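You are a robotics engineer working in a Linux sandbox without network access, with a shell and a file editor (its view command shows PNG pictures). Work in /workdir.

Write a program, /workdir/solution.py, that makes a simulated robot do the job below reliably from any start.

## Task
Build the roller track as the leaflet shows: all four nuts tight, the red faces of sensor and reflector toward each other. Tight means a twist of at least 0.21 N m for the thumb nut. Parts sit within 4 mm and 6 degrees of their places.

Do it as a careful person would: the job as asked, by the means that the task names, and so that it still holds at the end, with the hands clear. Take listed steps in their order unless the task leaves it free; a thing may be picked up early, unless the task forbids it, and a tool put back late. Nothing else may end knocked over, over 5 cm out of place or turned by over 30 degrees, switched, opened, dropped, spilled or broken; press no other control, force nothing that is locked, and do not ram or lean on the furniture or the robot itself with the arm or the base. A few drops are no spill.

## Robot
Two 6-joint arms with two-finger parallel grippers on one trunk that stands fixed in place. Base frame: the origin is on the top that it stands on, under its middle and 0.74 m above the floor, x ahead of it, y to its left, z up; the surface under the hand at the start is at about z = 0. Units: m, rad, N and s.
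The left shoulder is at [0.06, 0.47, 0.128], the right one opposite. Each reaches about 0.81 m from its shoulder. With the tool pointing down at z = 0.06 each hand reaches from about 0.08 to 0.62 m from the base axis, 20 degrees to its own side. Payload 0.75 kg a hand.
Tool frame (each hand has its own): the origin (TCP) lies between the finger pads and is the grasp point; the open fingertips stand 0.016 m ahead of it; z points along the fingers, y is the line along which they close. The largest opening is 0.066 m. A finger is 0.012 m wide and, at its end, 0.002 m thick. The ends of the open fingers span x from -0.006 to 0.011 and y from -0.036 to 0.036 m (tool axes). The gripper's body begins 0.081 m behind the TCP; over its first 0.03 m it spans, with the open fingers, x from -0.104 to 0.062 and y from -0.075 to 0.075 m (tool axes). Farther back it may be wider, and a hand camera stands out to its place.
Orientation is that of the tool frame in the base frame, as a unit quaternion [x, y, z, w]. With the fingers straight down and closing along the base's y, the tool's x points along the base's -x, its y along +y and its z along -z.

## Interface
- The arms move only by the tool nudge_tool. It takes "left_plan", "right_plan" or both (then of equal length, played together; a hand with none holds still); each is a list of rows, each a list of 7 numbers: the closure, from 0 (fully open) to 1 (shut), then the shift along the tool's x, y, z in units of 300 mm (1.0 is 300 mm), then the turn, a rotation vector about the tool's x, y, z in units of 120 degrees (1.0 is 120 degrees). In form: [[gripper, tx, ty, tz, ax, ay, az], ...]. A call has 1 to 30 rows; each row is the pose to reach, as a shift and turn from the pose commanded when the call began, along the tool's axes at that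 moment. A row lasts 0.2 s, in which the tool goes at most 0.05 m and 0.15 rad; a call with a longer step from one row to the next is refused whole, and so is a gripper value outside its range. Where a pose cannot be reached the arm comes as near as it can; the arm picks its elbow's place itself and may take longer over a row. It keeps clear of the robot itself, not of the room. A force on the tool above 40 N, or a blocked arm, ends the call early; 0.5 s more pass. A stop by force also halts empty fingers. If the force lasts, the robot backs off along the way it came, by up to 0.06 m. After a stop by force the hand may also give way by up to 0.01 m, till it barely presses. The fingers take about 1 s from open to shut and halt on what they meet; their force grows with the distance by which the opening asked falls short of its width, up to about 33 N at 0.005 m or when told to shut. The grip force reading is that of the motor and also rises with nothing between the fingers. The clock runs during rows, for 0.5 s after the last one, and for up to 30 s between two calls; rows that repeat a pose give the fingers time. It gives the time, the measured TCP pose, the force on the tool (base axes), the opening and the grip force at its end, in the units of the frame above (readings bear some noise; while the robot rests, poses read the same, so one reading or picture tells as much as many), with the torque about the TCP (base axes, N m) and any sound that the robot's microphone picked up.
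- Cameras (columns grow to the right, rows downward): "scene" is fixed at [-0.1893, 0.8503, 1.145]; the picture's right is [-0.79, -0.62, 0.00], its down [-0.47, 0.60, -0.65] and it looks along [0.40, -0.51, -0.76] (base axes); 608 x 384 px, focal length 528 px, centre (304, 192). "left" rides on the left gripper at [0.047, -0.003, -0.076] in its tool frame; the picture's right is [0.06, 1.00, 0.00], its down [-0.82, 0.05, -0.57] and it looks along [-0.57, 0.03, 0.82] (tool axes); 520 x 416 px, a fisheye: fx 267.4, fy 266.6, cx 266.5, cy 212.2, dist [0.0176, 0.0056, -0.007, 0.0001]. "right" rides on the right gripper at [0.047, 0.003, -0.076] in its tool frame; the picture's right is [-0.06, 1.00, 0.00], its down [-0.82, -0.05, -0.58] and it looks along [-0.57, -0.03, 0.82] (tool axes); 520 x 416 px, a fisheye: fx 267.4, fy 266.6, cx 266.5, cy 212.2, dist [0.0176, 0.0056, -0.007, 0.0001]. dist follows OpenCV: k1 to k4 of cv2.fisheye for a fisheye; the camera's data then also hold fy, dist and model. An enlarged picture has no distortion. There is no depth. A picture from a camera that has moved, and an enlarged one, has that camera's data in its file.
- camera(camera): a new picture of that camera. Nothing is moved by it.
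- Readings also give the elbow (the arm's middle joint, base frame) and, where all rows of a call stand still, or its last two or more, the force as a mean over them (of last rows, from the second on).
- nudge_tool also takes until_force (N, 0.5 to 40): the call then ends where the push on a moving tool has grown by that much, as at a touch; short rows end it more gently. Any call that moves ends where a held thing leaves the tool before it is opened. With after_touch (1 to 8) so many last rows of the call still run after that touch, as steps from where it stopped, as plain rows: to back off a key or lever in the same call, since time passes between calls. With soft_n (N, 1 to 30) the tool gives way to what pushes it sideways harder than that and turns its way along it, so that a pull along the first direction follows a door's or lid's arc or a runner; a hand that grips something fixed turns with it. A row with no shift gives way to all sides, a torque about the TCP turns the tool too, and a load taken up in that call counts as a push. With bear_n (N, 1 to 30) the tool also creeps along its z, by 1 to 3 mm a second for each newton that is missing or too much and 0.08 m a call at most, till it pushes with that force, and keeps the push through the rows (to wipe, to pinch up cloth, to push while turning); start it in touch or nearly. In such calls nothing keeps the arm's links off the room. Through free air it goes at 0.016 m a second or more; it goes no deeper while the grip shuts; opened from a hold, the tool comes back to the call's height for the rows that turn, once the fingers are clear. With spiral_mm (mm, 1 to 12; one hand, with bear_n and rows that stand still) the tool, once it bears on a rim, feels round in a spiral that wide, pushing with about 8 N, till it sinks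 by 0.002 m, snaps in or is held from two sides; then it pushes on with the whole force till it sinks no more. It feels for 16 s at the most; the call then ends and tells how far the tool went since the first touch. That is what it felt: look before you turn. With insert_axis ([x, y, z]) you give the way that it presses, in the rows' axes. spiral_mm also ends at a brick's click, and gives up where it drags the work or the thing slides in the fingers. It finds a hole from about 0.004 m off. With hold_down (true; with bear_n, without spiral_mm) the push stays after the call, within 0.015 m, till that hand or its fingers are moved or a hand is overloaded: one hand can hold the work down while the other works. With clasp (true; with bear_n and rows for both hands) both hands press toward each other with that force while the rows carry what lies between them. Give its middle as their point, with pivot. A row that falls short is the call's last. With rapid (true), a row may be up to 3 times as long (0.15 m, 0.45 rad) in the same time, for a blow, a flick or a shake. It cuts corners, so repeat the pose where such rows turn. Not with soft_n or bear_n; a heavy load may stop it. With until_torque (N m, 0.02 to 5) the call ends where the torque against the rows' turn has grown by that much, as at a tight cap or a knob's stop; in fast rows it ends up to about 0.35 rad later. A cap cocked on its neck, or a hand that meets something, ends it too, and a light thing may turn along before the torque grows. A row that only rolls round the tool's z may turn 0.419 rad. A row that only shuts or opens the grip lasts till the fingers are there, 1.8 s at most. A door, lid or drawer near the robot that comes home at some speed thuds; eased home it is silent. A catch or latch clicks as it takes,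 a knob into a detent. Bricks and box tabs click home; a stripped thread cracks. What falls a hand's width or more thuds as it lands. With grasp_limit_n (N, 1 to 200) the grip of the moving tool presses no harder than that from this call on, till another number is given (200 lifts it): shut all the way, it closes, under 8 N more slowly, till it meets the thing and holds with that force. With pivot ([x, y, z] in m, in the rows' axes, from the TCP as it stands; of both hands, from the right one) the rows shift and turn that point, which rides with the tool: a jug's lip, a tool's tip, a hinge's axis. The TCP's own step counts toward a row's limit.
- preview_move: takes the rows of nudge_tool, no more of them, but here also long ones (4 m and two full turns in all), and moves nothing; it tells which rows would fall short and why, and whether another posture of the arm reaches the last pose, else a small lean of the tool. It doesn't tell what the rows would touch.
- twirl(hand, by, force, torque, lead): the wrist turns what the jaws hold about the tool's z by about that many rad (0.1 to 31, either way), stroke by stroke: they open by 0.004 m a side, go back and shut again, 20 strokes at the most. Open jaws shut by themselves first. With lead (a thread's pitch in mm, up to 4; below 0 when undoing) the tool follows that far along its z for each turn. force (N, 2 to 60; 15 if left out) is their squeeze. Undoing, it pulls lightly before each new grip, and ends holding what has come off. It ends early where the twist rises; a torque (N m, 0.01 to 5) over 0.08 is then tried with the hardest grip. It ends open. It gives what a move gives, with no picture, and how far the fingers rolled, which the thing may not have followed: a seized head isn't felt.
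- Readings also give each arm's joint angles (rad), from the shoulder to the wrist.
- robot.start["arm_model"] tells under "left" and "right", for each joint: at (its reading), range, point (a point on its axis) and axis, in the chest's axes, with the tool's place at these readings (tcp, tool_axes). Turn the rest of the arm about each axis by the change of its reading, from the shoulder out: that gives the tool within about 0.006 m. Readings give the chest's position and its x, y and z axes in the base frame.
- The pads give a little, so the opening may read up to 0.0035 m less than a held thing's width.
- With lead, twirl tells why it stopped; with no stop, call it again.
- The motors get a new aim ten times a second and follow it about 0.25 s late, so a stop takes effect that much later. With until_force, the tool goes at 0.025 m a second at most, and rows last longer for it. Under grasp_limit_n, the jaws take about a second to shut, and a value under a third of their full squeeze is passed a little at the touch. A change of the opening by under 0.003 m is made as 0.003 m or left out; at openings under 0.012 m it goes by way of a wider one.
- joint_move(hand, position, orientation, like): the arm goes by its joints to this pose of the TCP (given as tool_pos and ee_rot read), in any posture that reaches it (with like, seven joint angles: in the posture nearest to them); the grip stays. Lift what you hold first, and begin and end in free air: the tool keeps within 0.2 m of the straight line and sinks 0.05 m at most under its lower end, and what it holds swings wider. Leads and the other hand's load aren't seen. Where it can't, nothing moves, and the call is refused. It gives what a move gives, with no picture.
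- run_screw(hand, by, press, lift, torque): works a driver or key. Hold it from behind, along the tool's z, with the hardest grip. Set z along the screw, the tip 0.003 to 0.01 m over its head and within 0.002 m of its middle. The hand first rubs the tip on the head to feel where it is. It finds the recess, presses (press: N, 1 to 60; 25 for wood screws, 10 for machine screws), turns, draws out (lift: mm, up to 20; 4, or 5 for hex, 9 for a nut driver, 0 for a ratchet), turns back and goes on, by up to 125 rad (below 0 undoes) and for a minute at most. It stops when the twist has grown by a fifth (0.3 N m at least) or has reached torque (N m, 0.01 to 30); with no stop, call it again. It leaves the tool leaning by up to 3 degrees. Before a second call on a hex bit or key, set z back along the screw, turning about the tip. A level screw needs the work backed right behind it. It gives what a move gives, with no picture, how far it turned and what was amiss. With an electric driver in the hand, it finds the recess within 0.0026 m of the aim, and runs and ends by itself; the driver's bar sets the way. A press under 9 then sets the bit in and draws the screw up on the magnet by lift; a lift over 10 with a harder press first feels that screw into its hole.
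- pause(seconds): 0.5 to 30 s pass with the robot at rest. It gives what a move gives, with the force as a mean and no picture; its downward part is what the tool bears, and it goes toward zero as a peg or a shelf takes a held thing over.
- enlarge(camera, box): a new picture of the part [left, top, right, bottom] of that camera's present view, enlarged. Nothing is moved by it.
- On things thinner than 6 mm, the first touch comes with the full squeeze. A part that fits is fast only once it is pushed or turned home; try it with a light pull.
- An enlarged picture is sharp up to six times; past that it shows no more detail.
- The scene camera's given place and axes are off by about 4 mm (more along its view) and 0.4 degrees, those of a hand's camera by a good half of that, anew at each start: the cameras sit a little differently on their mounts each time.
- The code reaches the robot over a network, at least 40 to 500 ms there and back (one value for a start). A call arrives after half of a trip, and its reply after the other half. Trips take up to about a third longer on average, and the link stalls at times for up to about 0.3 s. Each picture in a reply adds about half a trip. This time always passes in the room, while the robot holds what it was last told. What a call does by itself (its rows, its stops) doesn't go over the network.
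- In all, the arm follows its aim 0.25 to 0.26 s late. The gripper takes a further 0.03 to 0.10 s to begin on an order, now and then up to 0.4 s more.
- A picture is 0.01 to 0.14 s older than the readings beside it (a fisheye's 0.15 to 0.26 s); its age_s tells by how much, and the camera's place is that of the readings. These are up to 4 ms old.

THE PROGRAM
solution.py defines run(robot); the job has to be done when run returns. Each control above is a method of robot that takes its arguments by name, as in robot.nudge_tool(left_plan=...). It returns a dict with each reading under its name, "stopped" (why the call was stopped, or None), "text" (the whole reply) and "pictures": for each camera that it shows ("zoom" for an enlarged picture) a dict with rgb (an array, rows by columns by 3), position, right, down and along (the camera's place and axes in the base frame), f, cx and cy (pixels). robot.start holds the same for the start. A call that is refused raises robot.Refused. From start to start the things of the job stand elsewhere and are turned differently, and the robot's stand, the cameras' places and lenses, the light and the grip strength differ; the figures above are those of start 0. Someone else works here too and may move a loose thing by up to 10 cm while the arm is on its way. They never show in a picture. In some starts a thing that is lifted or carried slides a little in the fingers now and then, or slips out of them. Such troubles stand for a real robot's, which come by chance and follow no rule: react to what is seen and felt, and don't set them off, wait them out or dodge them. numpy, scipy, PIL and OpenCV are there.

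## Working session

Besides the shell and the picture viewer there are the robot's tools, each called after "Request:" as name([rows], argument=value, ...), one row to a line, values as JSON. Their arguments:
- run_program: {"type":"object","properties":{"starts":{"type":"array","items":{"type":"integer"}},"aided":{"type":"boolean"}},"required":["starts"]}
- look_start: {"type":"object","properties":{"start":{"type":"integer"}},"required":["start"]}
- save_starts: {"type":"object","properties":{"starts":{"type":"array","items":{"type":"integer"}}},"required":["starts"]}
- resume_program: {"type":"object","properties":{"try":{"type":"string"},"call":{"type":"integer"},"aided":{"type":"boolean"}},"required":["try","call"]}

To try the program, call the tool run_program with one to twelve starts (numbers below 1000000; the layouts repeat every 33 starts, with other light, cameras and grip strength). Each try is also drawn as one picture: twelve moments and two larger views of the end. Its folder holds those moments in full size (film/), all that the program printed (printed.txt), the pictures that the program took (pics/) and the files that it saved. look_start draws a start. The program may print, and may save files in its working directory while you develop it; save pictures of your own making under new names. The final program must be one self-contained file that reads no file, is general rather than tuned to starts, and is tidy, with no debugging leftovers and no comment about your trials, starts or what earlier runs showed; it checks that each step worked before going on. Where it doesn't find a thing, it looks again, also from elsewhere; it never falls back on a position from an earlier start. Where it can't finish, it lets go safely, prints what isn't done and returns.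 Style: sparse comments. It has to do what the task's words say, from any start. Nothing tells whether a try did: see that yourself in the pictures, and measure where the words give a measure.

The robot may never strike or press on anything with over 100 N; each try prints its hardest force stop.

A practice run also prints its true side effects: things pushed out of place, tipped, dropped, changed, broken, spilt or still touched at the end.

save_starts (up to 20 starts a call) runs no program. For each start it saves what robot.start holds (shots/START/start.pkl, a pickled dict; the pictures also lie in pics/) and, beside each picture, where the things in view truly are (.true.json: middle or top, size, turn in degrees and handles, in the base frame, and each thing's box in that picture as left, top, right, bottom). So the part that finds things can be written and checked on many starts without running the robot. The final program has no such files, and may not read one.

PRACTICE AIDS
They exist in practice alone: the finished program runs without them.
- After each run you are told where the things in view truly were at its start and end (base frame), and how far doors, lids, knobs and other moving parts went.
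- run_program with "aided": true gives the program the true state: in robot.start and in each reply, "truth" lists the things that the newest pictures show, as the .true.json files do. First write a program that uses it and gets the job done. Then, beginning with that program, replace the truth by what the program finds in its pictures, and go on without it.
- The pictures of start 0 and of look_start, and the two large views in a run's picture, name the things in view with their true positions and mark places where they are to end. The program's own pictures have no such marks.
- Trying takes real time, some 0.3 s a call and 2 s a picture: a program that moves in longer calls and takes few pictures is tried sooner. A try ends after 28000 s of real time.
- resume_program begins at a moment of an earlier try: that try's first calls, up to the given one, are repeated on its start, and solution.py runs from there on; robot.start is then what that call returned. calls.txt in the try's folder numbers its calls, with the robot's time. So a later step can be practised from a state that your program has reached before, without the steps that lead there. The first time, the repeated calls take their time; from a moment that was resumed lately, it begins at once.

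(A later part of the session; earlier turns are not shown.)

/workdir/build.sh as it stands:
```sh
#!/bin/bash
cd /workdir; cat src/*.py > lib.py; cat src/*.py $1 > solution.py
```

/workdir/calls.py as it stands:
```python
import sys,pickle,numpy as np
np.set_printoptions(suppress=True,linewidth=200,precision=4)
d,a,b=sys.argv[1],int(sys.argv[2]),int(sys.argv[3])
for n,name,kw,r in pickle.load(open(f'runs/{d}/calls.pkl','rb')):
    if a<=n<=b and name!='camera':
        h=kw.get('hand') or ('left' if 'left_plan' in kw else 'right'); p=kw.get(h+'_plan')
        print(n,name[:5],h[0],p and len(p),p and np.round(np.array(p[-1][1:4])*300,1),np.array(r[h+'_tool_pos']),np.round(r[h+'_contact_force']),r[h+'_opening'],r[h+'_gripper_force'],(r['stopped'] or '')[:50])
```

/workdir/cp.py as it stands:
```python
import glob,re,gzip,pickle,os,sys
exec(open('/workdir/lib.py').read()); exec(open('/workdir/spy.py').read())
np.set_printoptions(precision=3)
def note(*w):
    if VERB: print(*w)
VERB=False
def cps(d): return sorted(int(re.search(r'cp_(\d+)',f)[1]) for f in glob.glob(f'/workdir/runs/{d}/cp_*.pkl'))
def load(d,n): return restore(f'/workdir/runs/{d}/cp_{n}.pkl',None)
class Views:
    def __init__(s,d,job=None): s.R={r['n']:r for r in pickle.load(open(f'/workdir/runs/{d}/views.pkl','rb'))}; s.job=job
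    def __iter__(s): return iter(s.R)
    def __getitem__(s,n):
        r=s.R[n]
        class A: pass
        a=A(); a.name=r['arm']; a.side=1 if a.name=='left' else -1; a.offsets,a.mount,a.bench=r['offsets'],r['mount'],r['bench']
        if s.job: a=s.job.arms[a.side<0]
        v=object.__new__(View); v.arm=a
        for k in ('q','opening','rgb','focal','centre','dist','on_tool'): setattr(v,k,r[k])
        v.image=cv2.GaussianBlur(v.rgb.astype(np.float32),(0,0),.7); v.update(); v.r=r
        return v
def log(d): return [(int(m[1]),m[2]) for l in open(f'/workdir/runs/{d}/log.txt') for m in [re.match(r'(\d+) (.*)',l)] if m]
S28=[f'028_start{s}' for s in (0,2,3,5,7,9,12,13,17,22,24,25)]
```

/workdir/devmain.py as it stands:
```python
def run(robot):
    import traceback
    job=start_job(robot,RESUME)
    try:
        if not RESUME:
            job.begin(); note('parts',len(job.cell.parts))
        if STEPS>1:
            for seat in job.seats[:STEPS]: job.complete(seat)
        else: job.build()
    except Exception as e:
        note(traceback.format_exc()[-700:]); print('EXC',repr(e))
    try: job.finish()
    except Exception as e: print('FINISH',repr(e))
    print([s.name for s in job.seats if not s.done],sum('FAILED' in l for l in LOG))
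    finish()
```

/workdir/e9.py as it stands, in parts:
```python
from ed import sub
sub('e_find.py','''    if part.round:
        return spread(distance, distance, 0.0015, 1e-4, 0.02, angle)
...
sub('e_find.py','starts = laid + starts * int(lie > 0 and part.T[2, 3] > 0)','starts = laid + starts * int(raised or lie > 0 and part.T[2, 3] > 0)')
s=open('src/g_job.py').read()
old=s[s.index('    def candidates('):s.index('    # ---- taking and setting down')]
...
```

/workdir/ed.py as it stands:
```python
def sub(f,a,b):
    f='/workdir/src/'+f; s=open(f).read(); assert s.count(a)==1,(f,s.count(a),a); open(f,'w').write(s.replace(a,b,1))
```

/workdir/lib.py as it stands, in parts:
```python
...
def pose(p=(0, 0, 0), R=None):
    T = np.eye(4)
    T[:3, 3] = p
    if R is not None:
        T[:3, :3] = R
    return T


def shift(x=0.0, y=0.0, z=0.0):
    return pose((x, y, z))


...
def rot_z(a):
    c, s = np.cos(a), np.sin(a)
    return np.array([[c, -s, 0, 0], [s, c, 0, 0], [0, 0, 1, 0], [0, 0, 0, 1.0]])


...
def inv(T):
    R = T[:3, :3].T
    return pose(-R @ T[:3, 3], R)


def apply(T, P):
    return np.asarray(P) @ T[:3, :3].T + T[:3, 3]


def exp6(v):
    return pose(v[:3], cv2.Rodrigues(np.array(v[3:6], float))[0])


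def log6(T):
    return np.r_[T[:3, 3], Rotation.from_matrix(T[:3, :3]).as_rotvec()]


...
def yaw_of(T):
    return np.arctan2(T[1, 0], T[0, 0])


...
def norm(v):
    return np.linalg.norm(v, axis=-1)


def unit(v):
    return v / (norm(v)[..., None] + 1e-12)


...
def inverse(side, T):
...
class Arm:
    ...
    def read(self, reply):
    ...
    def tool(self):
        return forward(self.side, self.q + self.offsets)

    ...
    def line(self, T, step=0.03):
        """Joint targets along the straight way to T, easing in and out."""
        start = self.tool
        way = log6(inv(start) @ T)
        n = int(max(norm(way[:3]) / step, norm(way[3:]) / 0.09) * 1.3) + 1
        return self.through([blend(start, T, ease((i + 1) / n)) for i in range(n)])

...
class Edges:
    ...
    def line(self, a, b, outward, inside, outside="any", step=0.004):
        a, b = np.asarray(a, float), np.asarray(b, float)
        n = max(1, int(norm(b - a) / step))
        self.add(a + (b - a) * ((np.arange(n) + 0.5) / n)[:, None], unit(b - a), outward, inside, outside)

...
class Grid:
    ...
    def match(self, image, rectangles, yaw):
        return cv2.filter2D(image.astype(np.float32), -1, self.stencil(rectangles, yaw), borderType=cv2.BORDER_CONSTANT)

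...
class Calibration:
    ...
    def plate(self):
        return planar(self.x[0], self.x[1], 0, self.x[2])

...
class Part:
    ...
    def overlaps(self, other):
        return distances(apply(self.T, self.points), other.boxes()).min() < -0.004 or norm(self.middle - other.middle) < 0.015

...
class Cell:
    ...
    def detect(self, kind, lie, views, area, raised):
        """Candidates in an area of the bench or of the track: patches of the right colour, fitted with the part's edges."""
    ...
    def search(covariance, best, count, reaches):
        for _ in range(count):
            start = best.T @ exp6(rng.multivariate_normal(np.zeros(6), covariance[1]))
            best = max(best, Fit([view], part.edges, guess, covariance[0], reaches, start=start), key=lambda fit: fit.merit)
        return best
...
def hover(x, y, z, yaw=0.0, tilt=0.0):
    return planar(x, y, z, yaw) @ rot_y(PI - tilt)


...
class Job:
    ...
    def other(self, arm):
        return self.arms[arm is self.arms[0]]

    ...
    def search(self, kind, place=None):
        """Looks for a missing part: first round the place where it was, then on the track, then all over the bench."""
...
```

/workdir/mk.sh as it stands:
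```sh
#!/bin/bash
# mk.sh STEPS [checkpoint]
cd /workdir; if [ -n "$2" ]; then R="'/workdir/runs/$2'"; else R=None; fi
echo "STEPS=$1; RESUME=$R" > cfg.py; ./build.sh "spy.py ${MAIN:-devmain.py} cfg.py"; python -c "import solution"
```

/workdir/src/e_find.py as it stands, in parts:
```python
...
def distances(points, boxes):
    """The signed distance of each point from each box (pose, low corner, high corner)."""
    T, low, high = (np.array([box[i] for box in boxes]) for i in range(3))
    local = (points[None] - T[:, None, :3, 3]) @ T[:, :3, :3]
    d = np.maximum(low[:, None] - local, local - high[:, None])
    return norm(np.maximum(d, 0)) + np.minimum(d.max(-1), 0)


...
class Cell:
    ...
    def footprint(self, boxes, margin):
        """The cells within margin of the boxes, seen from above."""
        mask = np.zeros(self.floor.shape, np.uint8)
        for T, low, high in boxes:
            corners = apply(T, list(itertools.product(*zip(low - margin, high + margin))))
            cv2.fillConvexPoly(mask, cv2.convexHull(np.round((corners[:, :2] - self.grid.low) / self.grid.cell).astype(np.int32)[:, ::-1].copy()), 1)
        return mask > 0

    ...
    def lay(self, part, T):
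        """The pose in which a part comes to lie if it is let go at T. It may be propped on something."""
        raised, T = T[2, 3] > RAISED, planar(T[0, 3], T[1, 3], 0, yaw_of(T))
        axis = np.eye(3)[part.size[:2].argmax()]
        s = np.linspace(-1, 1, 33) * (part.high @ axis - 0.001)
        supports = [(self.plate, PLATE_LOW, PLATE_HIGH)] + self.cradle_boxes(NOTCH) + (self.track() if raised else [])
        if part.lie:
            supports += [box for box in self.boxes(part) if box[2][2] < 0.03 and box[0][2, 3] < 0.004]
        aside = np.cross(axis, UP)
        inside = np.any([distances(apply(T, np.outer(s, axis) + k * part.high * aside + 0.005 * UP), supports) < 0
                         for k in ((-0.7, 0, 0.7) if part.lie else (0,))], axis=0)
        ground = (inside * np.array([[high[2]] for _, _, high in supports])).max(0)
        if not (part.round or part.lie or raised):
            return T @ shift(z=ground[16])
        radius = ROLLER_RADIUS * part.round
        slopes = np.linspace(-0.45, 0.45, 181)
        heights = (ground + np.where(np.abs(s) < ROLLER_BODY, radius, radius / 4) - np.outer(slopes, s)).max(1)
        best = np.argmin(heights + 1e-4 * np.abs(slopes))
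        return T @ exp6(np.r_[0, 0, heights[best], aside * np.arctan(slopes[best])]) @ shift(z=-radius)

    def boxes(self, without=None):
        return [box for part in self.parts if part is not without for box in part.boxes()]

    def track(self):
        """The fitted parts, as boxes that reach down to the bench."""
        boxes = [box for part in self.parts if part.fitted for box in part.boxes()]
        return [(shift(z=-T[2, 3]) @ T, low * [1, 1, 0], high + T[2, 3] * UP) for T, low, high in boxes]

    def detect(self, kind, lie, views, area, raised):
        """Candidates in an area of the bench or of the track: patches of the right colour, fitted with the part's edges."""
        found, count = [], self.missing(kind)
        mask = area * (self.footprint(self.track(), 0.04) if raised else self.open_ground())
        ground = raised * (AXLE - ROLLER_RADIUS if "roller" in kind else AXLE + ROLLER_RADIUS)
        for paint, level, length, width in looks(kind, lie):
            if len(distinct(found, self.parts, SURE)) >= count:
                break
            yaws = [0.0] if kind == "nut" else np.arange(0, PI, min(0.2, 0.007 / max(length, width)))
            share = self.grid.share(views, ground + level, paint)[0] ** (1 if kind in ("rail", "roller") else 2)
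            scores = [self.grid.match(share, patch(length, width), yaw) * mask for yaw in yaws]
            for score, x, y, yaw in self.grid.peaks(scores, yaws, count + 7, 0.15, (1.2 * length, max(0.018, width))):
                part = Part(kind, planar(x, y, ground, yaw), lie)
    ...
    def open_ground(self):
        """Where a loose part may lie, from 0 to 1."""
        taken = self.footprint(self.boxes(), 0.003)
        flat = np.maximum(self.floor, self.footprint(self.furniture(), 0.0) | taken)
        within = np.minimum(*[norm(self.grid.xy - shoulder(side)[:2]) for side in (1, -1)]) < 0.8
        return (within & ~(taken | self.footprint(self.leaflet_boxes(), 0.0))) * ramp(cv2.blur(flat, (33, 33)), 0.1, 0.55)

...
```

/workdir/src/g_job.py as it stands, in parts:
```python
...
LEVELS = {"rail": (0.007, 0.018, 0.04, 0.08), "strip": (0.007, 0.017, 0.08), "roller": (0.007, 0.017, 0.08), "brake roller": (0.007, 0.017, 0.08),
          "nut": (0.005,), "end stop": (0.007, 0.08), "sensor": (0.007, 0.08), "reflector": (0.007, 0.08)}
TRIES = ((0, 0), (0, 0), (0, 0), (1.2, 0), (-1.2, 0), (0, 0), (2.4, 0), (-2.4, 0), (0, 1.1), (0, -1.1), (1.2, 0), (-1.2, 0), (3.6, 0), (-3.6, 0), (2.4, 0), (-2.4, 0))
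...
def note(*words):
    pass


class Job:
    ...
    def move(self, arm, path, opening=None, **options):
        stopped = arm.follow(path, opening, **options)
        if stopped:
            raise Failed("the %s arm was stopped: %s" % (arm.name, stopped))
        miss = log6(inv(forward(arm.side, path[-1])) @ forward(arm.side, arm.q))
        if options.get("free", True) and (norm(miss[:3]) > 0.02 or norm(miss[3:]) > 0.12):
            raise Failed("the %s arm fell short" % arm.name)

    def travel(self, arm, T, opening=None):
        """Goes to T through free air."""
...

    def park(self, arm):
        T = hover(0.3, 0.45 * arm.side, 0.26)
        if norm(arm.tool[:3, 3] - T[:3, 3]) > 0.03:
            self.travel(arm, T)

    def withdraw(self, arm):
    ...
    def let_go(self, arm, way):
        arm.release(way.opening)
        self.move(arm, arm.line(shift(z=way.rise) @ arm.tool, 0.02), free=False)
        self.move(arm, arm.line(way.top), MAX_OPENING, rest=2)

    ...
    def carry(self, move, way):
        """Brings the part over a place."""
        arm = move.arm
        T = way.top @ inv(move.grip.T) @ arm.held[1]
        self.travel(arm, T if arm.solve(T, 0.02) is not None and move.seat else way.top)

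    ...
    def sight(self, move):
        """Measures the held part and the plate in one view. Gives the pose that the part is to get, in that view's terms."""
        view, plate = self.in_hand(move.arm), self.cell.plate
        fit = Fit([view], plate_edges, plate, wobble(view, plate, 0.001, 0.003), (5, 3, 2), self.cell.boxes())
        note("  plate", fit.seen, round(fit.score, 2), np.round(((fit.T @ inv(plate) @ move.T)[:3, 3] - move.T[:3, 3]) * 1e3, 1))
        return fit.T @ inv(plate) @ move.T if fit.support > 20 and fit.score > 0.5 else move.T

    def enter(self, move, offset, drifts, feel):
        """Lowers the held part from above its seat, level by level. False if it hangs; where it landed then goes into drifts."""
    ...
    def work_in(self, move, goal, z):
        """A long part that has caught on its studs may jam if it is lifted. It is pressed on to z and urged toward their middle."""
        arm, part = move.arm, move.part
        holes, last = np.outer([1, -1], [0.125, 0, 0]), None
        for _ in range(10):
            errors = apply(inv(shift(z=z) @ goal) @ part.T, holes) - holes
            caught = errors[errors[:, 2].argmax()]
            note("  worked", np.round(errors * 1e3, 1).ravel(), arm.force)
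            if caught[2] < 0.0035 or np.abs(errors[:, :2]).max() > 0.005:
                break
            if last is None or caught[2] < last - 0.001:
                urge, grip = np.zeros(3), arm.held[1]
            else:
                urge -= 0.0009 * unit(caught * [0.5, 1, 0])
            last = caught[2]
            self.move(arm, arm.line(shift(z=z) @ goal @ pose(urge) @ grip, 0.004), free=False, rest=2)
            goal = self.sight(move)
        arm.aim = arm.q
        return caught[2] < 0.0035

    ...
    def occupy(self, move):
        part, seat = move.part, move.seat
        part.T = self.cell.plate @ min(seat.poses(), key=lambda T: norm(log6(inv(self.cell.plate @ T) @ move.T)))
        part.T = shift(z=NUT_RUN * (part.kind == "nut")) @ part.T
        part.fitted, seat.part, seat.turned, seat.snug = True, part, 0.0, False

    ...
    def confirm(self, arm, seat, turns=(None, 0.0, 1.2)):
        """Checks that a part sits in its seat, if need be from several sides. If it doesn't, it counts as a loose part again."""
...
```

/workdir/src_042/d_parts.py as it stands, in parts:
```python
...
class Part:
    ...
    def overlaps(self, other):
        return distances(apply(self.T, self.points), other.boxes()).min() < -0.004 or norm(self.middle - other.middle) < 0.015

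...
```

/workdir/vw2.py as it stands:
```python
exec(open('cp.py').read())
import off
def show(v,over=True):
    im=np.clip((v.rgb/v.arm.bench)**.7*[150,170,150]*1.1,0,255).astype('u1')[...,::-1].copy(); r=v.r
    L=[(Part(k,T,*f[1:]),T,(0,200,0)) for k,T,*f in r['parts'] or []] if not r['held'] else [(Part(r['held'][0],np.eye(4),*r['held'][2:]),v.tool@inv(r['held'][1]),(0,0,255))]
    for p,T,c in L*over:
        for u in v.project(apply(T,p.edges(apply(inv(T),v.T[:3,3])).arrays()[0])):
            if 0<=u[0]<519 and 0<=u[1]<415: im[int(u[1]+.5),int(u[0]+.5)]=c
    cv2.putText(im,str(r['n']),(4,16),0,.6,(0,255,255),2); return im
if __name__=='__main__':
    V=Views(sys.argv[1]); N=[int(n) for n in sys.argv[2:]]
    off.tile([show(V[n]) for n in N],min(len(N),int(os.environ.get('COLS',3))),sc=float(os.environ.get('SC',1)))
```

View /workdir/v/a.png

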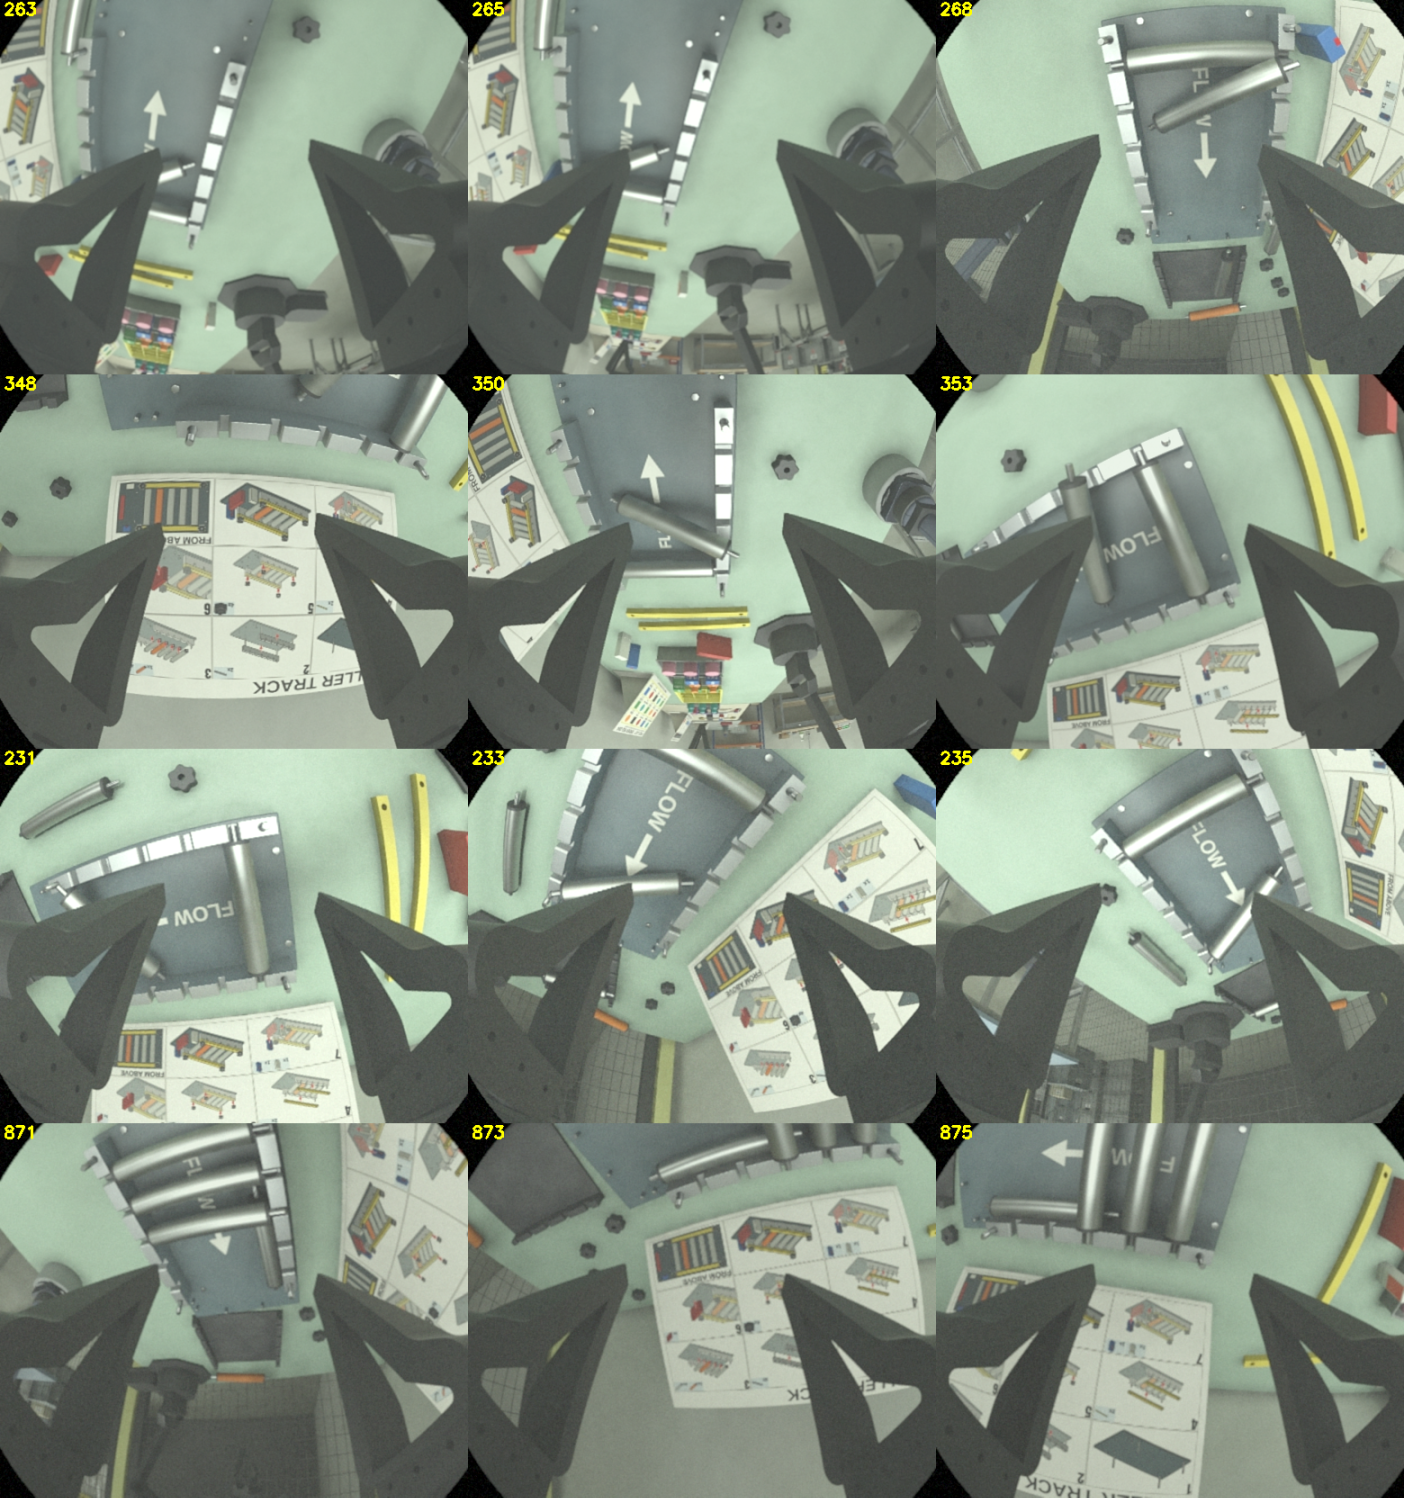

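```bash
cd /workdir; cat > t111.py <<'E'
exec(open('vw2.py').read().split("if __name__")[0])
CASES={'55':('043_start55',233,(233,269),(.363,.147,.046)),'48':('043_start48',313,(313,354),(.327,.053,.048)),'49':('043_start49',204,(204,236),(.296,-.13,.04))}
ims=[]
for k in sys.argv[1:]:
    d,cp,ns,truth=CASES[k]
    job=load(d,cp); V=Views(d,job)
    views=[V[n] for n in V if ns[0]<n<ns[1]]
    cell=job.cell
    lost=job.current.part; cell.parts.remove(lost)
    for a in job.arms: a.held=None
    print(k,len(views),truth,cell.plate[:2,3])
    for raised in (False,True):
        found=cell.detect('roller',0,views,1,raised)
        for p in sorted(found,key=lambda p:-p.belief)[:8]:
            print('  ',raised,round(p.belief,2),p.middle,round(yaw_of(p.T),2),np.round(p.T[2,:2],2),'over' if any(p.overlaps(o) for o in cell.parts) else '', 'TRUE?' if norm((p.middle-truth)[:2])<.03 else '')
    del V
E
timeout 500 python t111.py 55 48 49
```

```text
55 15 (0.363, 0.147, 0.046) [0.34  0.098]
   False 0.54 [0.352 0.148 0.026] 0.48 [ 0. -0.] over TRUE?
   False 0.26 [ 0.32  -0.374  0.024] 3.09 [ 0. -0.]  
   False 0.22 [ 0.403 -0.305  0.021] 1.57 [-0. -0.]  
   False 0.22 [0.141 0.425 0.015] 1.5 [ 0.01 -0.  ]  
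   False 0.21 [0.381 0.166 0.026] 0.44 [0. 0.] over TRUE?
   False 0.21 [0.514 0.196 0.015] 1.26 [ 0.01 -0.  ]  
   False 0.21 [0.516 0.196 0.014] 1.3 [0. 0.]  
   False 0.18 [0.514 0.086 0.014] 1.39 [-0.  0.]  
   True 0.66 [0.352 0.148 0.045] 0.47 [0.28 0.  ]  TRUE?
   True 0.62 [0.34  0.193 0.041] -0.0 [-0. -0.] over 
   True 0.38 [0.251 0.018 0.038] 1.58 [0. 0.] over 
   True 0.34 [0.252 0.174 0.042] 1.57 [ 0.01 -0.  ] over 
   True 0.32 [0.256 0.032 0.039] 1.55 [ 0.01 -0.  ] over 
   True 0.26 [0.375 0.161 0.041] 0.49 [ 0.01 -0.  ] over TRUE?
   True 0.25 [0.252 0.163 0.038] 1.56 [-0.01  0.  ] over 
   True 0.24 [0.418 0.029 0.069] 1.54 [ 0.02 -0.  ]  
48 17 (0.327, 0.053, 0.048) [0.344 0.049]
   False 0.32 [ 0.263 -0.433  0.025] 2.78 [ 0.15 -0.  ] over 
   False 0.32 [0.319 0.046 0.026] 2.99 [ 0.01 -0.  ] over TRUE?
   False 0.31 [ 0.271 -0.337  0.028] 2.58 [0.1 0. ] over 
   False 0.29 [ 0.38  -0.3    0.032] 1.48 [-0.14 -0.  ]  
   False 0.29 [ 0.107 -0.384  0.014] 2.62 [ 0. -0.]  
   False 0.22 [0.52  0.149 0.014] 1.28 [0. 0.]  
   False 0.22 [ 0.194 -0.344  0.034] 1.45 [0.01 0.  ]  
   False 0.18 [0.247 0.006 0.025] 1.27 [-0.01  0.  ] over 
   True 0.68 [0.344 0.146 0.041] 0.0 [-0.  0.] over 
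   True 0.46 [ 0.256 -0.017  0.04 ] 1.57 [0.01 0.  ] over 
   True 0.4 [0.321 0.058 0.048] 2.84 [0.31 0.01]  TRUE?
   True 0.39 [ 0.256 -0.017  0.039] 1.56 [ 0. -0.] over 
   True 0.38 [ 0.43  -0.028  0.041] 1.53 [0.01 0.  ] over 
   True 0.37 [ 0.255 -0.017  0.039] 1.53 [0.01 0.  ] over 
   True 0.34 [0.254 0.066 0.04 ] 1.6 [0.02 0.  ] over 
   True 0.34 [0.256 0.163 0.043] 1.5 [-0.02 -0.  ] over 
49 13 (0.296, -0.13, 0.04) [ 0.298 -0.054]
   False 0.5 [ 0.277 -0.444  0.024] 0.4 [-0.  0.] over 
   False 0.35 [ 0.294 -0.128  0.026] 0.47 [0.01 0.  ] over TRUE?
   False 0.34 [0.663 0.169 0.015] 2.95 [-0.01 -0.  ]  
   False 0.31 [0.614 0.166 0.014] 2.91 [ 0. -0.] over 
   False 0.31 [ 0.297 -0.132  0.026] 0.57 [-0. -0.] over TRUE?
   False 0.27 [0.654 0.154 0.014] 2.94 [-0. -0.]  
   False 0.24 [ 0.3   -0.076  0.025] 1.63 [-0.01 -0.  ]  
   False 0.24 [ 0.347 -0.43   0.03 ] 1.47 [0.12 0.  ] over 
   True 0.71 [0.297 0.043 0.041] -0.01 [0.01 0.  ] over 
   True 0.31 [ 0.387 -0.131  0.039] 1.63 [-0.01 -0.  ] over 
   True 0.31 [ 0.21  -0.134  0.038] 1.58 [-0.02 -0.  ] over 
   True 0.31 [0.382 0.027 0.039] 1.65 [ 0. -0.] over 
   True 0.3 [ 0.215 -0.143  0.067] 1.58 [0.04 0.  ]  
   True 0.29 [ 0.389 -0.131  0.039] 1.57 [-0.02 -0.  ] over 
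   True 0.29 [0.21  0.012 0.04 ] 1.58 [-0.01 -0.  ] over 
   True 0.28 [0.386 0.027 0.039] 1.58 [0.01 0.  ] over 
```

```bash
cd /workdir; cat > e10.py <<'E'
from ed import sub
sub('e_find.py','''        mask = area * (self.footprint(self.track(), 0.04) if raised else self.open_ground())
''','''        mask = area * (self.footprint(self.track(), 0.04) & ~self.footprint(self.boxes() * ("roller" in kind), 0.0) if raised else self.open_ground())
''')
sub('d_parts.py','''        return distances(apply(self.T, self.points), other.boxes()).min() < -0.004 or norm(self.middle - other.middle) < 0.015''',
'''        points = self.points[np.abs(self.points[:, 0]) < 0.08] if self.round else self.points  # an axle may lie in a slot
        return distances(apply(self.T, points), other.boxes()).min() < -0.004 or norm(self.middle - other.middle) < 0.015''')
E
python e10.py; ./build.sh ""; timeout 500 python t111.py 55 48 49 | grep -v False
```

```text
55 15 (0.363, 0.147, 0.046) [0.34  0.098]
   True 0.66 [0.352 0.148 0.045] 0.47 [0.28 0.  ]  TRUE?
   True 0.29 [0.418 0.13  0.041] 1.7 [-0. -0.] over 
   True 0.26 [0.375 0.161 0.041] 0.49 [ 0.01 -0.  ] over TRUE?
   True 0.23 [0.262 0.224 0.039] 1.37 [ 0.02 -0.  ] over 
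   True 0.21 [0.262 0.114 0.04 ] 1.81 [-0.01 -0.  ] over 
   True 0.2 [0.265 0.175 0.04 ] 1.28 [ 0.01 -0.  ] over 
   True 0.2 [0.418 0.02  0.039] 1.56 [-0.  0.] over 
   True 0.19 [0.475 0.117 0.041] 1.57 [-0.01  0.  ]  
48 17 (0.327, 0.053, 0.048) [0.344 0.049]
   True 0.4 [0.321 0.058 0.048] 2.84 [0.31 0.01]  TRUE?
   True 0.28 [ 0.42  -0.072  0.042] 1.34 [-0.01 -0.  ] over 
   True 0.23 [0.319 0.052 0.047] 2.96 [0.28 0.01]  TRUE?
   True 0.22 [ 0.42  -0.028  0.041] 1.48 [-0.  0.] over 
   True 0.2 [0.377 0.034 0.045] 0.53 [-0.02 -0.  ] over 
   True 0.17 [0.31  0.166 0.039] 0.45 [0.01 0.  ] over 
   True 0.15 [0.421 0.176 0.04 ] 1.81 [0.02 0.  ] over 
   True 0.14 [0.412 0.127 0.041] 1.94 [ 0. -0.] over 
49 13 (0.296, -0.13, 0.04) [ 0.298 -0.054]
   True 0.25 [0.436 0.117 0.042] 0.6 [-0.37  0.01]  
   True 0.23 [ 0.22  -0.13   0.041] 1.78 [-0.01 -0.  ] over 
   True 0.23 [ 0.375 -0.175  0.042] 1.34 [-0.01  0.  ] over 
   True 0.21 [ 0.241 -0.158  0.041] 0.66 [ 0.02 -0.  ] over 
   True 0.21 [ 0.377 -0.083  0.04 ] 1.36 [-0.01  0.  ] over 
   True 0.2 [0.373 0.028 0.043] 1.83 [0. 0.] over 
   True 0.2 [0.437 0.116 0.04 ] 0.54 [0. 0.] over 
   True 0.19 [0.221 0.026 0.04 ] 1.35 [ 0.02 -0.  ] over 
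```

```bash
cd /workdir; cat > e11.py <<'E'
from ed import sub
sub('e_find.py','''(self.track() if raised else [])''','''(self.track() if raised or part.round else [])''')
E
python e11.py; ./build.sh ""; timeout 500 python t111.py 55 48 49 | grep  "TRUE\|^[45]"
```

```text
55 15 (0.363, 0.147, 0.046) [0.34  0.098]
   False 0.61 [0.352 0.148 0.045] 0.47 [0.28 0.  ]  TRUE?
   True 0.66 [0.352 0.148 0.045] 0.47 [0.28 0.  ]  TRUE?
   True 0.26 [0.375 0.161 0.041] 0.49 [ 0.01 -0.  ] over TRUE?
48 17 (0.327, 0.053, 0.048) [0.344 0.049]
   False 0.34 [0.317 0.045 0.049] 2.96 [0.31 0.  ]  TRUE?
   True 0.4 [0.321 0.058 0.048] 2.84 [0.31 0.01]  TRUE?
   True 0.23 [0.319 0.052 0.047] 2.96 [0.28 0.01]  TRUE?
49 13 (0.296, -0.13, 0.04) [ 0.298 -0.054]
   False 0.55 [ 0.294 -0.131  0.039] 0.49 [-0.18  0.  ]  TRUE?
   False 0.46 [ 0.295 -0.132  0.039] 0.55 [-0.19 -0.01]  TRUE?
```

```bash
cd /workdir; COLS=2 SC=1.4 timeout 100 python vw2.py 043_start48 115 117 129 137; python calls.py 043_start48 113 140 | cut -c1-210
```

```text
113 nudge l 3 [-0.2  0.9  1.3] [0.437  0.0503 0.1091] [ 2. -1.  0.] 0.0178 33.2 
114 nudge l 5 [-3.4  0.9  9.7] [0.4369 0.0512 0.101 ] [-5.  6. -0.] 0.0178 33.4 
116 nudge l 5 [-1.4  0.7  8.7] [0.4371 0.0514 0.1002] [-3.  5. 11.] 0.0178 33.1 
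118 nudge l 5 [ 2.2 -2.5 -5.5] [0.437  0.0505 0.1005] [-14.  15.   0.] 0.0178 32.8 
120 nudge l 5 [-2.5  2.4  3.8] [0.4371 0.0504 0.1004] [ 6. -4. 13.] 0.0178 33.0 
122 nudge l 5 [0.2 0.9 0. ] [0.4371 0.0505 0.1004] [ 7. -4. 14.] 0.0178 33.1 
124 nudge l 5 [ 3.  -2.9 -4.2] [0.4375 0.0499 0.1003] [-15.  17.  -1.] 0.0178 33.1 
126 nudge l 5 [-2.4  2.2  4. ] [0.4377 0.0497 0.1003] [ 5. -4. 12.] 0.0178 32.8 
128 nudge l 5 [ 0.2  0.8 -0.2] [0.4377 0.0497 0.1002] [ 8. -5. 12.] 0.0178 32.7 
130 nudge l 5 [ 0.2  0.7 -0. ] [0.4375 0.0497 0.1003] [10. -7. 12.] 0.0178 32.6 
132 nudge l 5 [-0.4  1.5  0.1] [0.4374 0.0497 0.1003] [-2.  3.  3.] 0.0178 32.7 
134 nudge l 6 [ 0.5  0.7 -0.4] [0.4374 0.0497 0.1002] [ 6. -5.  7.] 0.0178 32.7 
136 nudge l 6 [0.  0.9 0.4] [0.4374 0.0497 0.1002] [12. -9. 11.] 0.0178 33.1 
138 nudge l 4 [ 10.   -8.4 -40.9] [0.4301 0.049  0.1025] [ 2. -4. -3.] 0.0179 33.3 stopped in row 4 (left hand): the force on the too
140 nudge l 4 [  1.8  -0.3 -13.1] [0.4278 0.0497 0.1058] [-18.  20. -18.] 0.0179 33.0 
```

View /workdir/v/a.png

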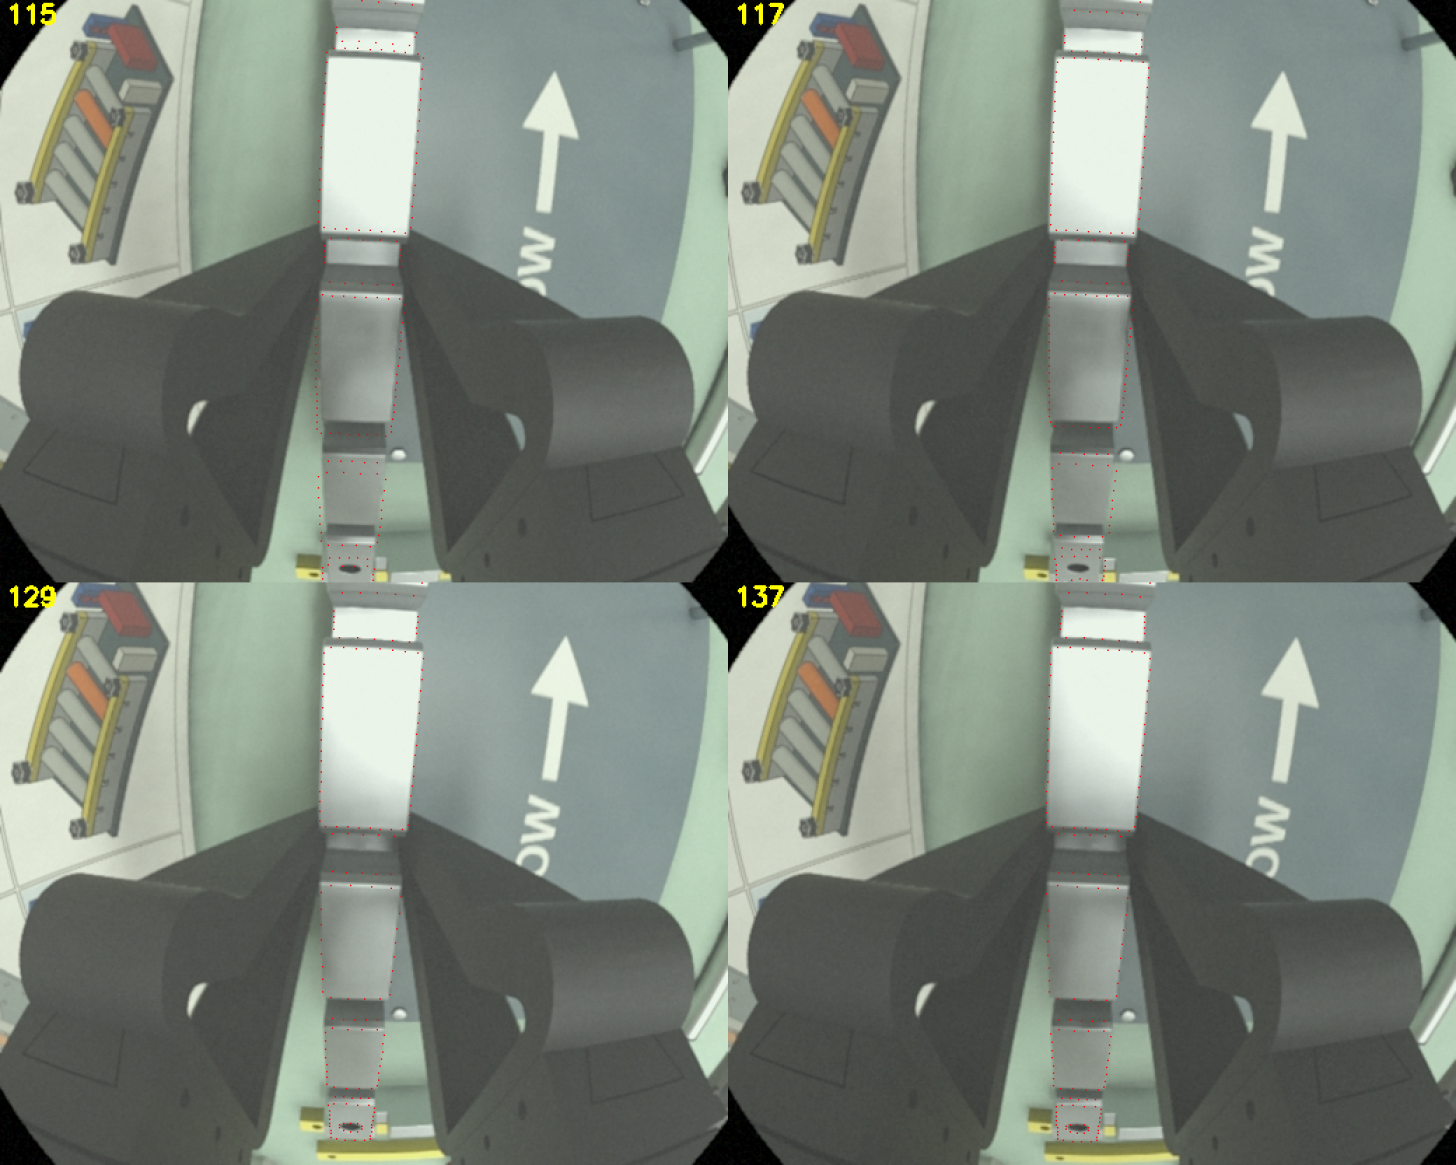

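```bash
cd /workdir; cat > t112.py <<'E'
import re,glob,os
import numpy as np
for d in sorted(glob.glob('runs/04[0-9]_*')):
    if not os.path.exists(d+'/log.txt'): continue
    seq=[];lev=None;kind=None
    for l in list(open(d+'/log.txt'))+['0 == end x y']:
        if ' == ' in l: k2=l.split()[3]
        m=re.match(r'(\d+)\s+worked \[(.*?)\]',l)
        if m:
            e=np.array(m[2].split(),float).reshape(2,3); c=e[e[:,2].argmax()]; o=e[e[:,2].argmin()]
            seq.append((int(m[1]),c,o)); kind=k2
        elif not re.search('in hand|plate|!',l):
            if seq:
                print(d[5:],seq[0][0],kind,lev,'other %.0f'%seq[0][2][2],' '.join('%.1f/%.0f'%(c[1],c[2]) for _,c,_ in seq))
            seq=[]
            m=re.search(r'(level [\d.]+|pressed|above)',l)
            if m: lev=m[1]
E
python t112.py
```

```text
040_start33 112 rail level 0.007 other -6 4.5/5 -2.0/6 5.6/6 -8.3/6 23.8/6
040_start36 134 rail level 0.007 other 4 0.6/7 0.1/5 0.2/4 -0.7/3
040_start36 150 rail pressed other -0 -0.2/1
040_start36 173 rail level 0.007 other -1 1.2/6 -0.3/4 -0.2/4
040_start36 190 rail level 0.007 other -4 0.0/-0
040_start36 201 rail level 0.007 other -4 -1.1/4 0.2/5 0.3/6 -2.0/8 6.6/9
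040_start36 226 rail level 0.018 other 3 -0.1/4 -0.1/2
040_start36 279 rail pressed other 3 -0.7/7 -0.7/7 -0.1/6 -0.7/7 0.6/7
040_start36 326 rail level 0.007 other -2 -0.6/1
040_start38 219 rail pressed other 1 0.2/1
040_start38 350 rail level 0.007 other -3 0.7/2
040_start38 361 rail level 0.007 other -1 -0.5/2
040_start44 218 rail level 0.007 other -1 -0.8/1
040_start44 225 rail pressed other 4 -0.6/5 0.1/-2
040_start45 230 rail level 0.007 other -2 0.4/3
040_start45 241 rail level 0.007 other -4 -0.4/2
040_start45 252 rail level 0.007 other -3 0.5/6 -0.9/5 0.5/5 -0.9/5 0.5/4
040_start46 113 rail pressed other 1 -1.1/3
040_start46 243 rail level 0.007 other -4 -0.6/-4
041_start33 199 rail pressed other 4 0.2/5 0.3/5 -0.5/-1
041_start33 211 rail level 0.007 other -6 -3.3/5 -1.0/4 -0.9/2
041_start33 239 rail level 0.007 other -7 2.3/4 0.1/5 -1.9/6 -0.6/7 1.8/8 1.9/8 1.3/9 0.4/7 0.2/0
041_start38 149 rail level 0.007 other -1 -3.4/5 -2.9/4 -3.0/4 0.3/3
041_start44 109 rail level 0.007 other 0 1.8/6 0.7/2
041_start44 124 rail level 0.007 other -13 -0.9/-4
041_start44 128 rail level 0.007 other -17 -0.6/-8
041_start44 132 rail level 0.007 other -20 -0.9/-11
041_start44 136 rail level 0.007 other -24 -0.3/-17
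041_start44 144 rail level 0.08 other 8 -0.6/10 -0.5/-36
041_start44 154 rail level 0.08 other 9 0.8/10 0.7/2
042_start50 141 rail level 0.018 other 5 -0.9/6 0.7/3
042_start50 413 strip level 0.017 other 4 -0.6/5 -0.6/5 -0.6/5 -0.6/5 -0.6/5 -0.7/5 -0.6/5 -0.6/5 -0.6/5 -0.6/5
042_start52 117 rail level 0.018 other 5 0.9/6 0.8/6 0.9/6 0.8/6 0.7/6 0.7/6 -0.3/3
042_start54 172 rail level 0.018 other 4 0.1/4 0.0/2
042_start54 176 rail level 0.04 other 18 0.8/19 1.0/2
042_start57 427 strip level 0.08 other 0 0.3/7 0.3/5 0.3/5 0.3/5 0.3/7 -0.5/7 -0.4/4 -0.5/1
043_start48 117 rail level 0.018 other 0 -1.7/16 -1.9/15 -2.0/16 -2.2/15 -2.2/16 -2.3/16 -2.4/16 -2.6/16 -2.6/16 -2.6/16 14.5/7
```

```bash
cd /workdir; cat > e12.py <<'E'
from ed import sub
sub('g_job.py','''        holes, last = np.outer([1, -1], [0.125, 0, 0]), None
        for _ in range(10):''','''        holes, last = np.outer([1, -1], [0.125, 0, 0]), 1.0
        for _ in range(13):''')
sub('g_job.py','''            if last is None or caught[2] < last - 0.001:
                urge, grip = np.zeros(3), arm.held[1]
            else:
                urge -= 0.0009 * unit(caught * [0.5, 1, 0])
            last = caught[2]
''','''            if caught[2] < last - 0.0015:
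                last, urge, grip = caught[2], np.zeros(3), arm.held[1]
            elif norm(urge) < 0.0022:
                urge -= 0.0009 * unit(caught * [0.5, 1, 0])
            else:  # the end doesn't slide under load, so it is eased first
                urge, grip = 0.0005 * unit(urge), arm.held[1]
                eased = goal @ pose(urge) @ exp6(log6(inv(goal) @ part.T) * [0, 0, 1, 0, 1, 0])
                self.move(arm, arm.line(shift(z=0.003) @ eased @ grip, 0.004), free=False, rest=2)
                note("  plate: eased")
''')
sub('g_job.py','''    def park(self, arm):
        T = hover(0.3, 0.45 * arm.side, 0.26)
        if norm(arm.tool[:3, 3] - T[:3, 3]) > 0.03:
            self.travel(arm, T)
''','''    def park(self, arm, x=0.3, yaw=0.0):
        T = hover(x, 0.45 * arm.side, 0.26, yaw)
        if norm(arm.tool[:3, 3] - T[:3, 3]) > 0.03:
            self.travel(arm, T)
''')
E
python e12.py
cat > exp13.py <<'E'
def _insert(self, move, plain=Job.insert):
    arm, part = move.arm, move.part
    if part.kind != "rail": return plain(self, move)
    self.carry(move, move.put)
    keep = LEVELS["rail"]
    rng = np.random.default_rng(int(abs(arm.q[0]) * 1e6))
    drifts = [np.zeros(6)]
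    try:
        LEVELS["rail"] = (0.018,)
        for i in range(4):
            s, e = rng.choice([1, -1], 2)
            offset = shift(e * .125) @ rot_z(s * .008) @ shift(-e * .125)
            note("TEST", i)
            if self.enter(move, offset, drifts, False): 
                note("TEST in"); break
    finally: LEVELS["rail"] = keep
    if LOG[-1].endswith("TEST in"):
        goal = self.sight(move)
        for z in (.028, -.001):
            self.move(arm, arm.line(shift(z=z) @ goal @ arm.held[1], .004), free=False, rest=2); goal = self.sight(move)
            ok = self.work_in(move, goal, max(z, 0))
            note("TEST level", z, ok)
    else:
        note("TEST plain")
        drifts = [np.zeros(6)]
        for i, (x, y) in enumerate(TRIES):
            if self.enter(move, shift(x / 1000, y / 1000) @ exp6(-np.mean(drifts, axis=0)), drifts, False): break
    self.occupy(move); self.let_go(arm, move.put); self.confirm(arm, move.seat)
Job.insert = _insert
E
git diff --stat 2>/dev/null | tail -1; grep -n "park" src/g_job.py; MAIN="exp13.py devmain.py" ./mk.sh 2
```

```text
59:    def park(self, arm, x=0.3, yaw=0.0):
106:                self.park(self.other(arm))
149:        self.park(arm)
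156:        self.park(self.arms[1])
257:        self.park(self.other(arm))
276:        self.park(self.other(arm))
532:        self.park(self.other(arm))
590:            self.park(taker)
597:        self.park(giver)
607:            self.park(self.other(arm))
691:        steps = [self.empty_hands] + [functools.partial(self.park, arm) for arm in self.arms]
```

```bash
cd /workdir; cat > e13.py <<'E'
from ed import sub
sub('g_job.py','''    def park(self, arm, x=0.3, yaw=0.0):
        T = hover(x, 0.45 * arm.side, 0.26, yaw)
''','''    def park(self, arm, y=0.45, inward=0.0):
        T = hover(0.3, y * arm.side, 0.26, -inward * arm.side)
''')
sub('g_job.py','''[functools.partial(self.park, arm) for arm in self.arms]''','''[functools.partial(self.park, arm, 0.41, 1.4) for arm in self.arms]''')
E
python e13.py; MAIN="exp13.py devmain.py" ./mk.sh 2; python -c "
exec(open('lib.py').read())
for s in (1,-1): print(inverse(s,hover(.3,.41*s,.26,-1.4*s)))"
```

```text
[ 2.44978663e-01 -3.63765046e-01  1.83357909e+00  1.12604779e-16
  1.67177861e+00 -1.15502134e+00]
[ 2.44978663e-01 -3.63765046e-01  1.83357909e+00  1.12604779e-16
  1.67177861e+00 -1.15502134e+00]
```

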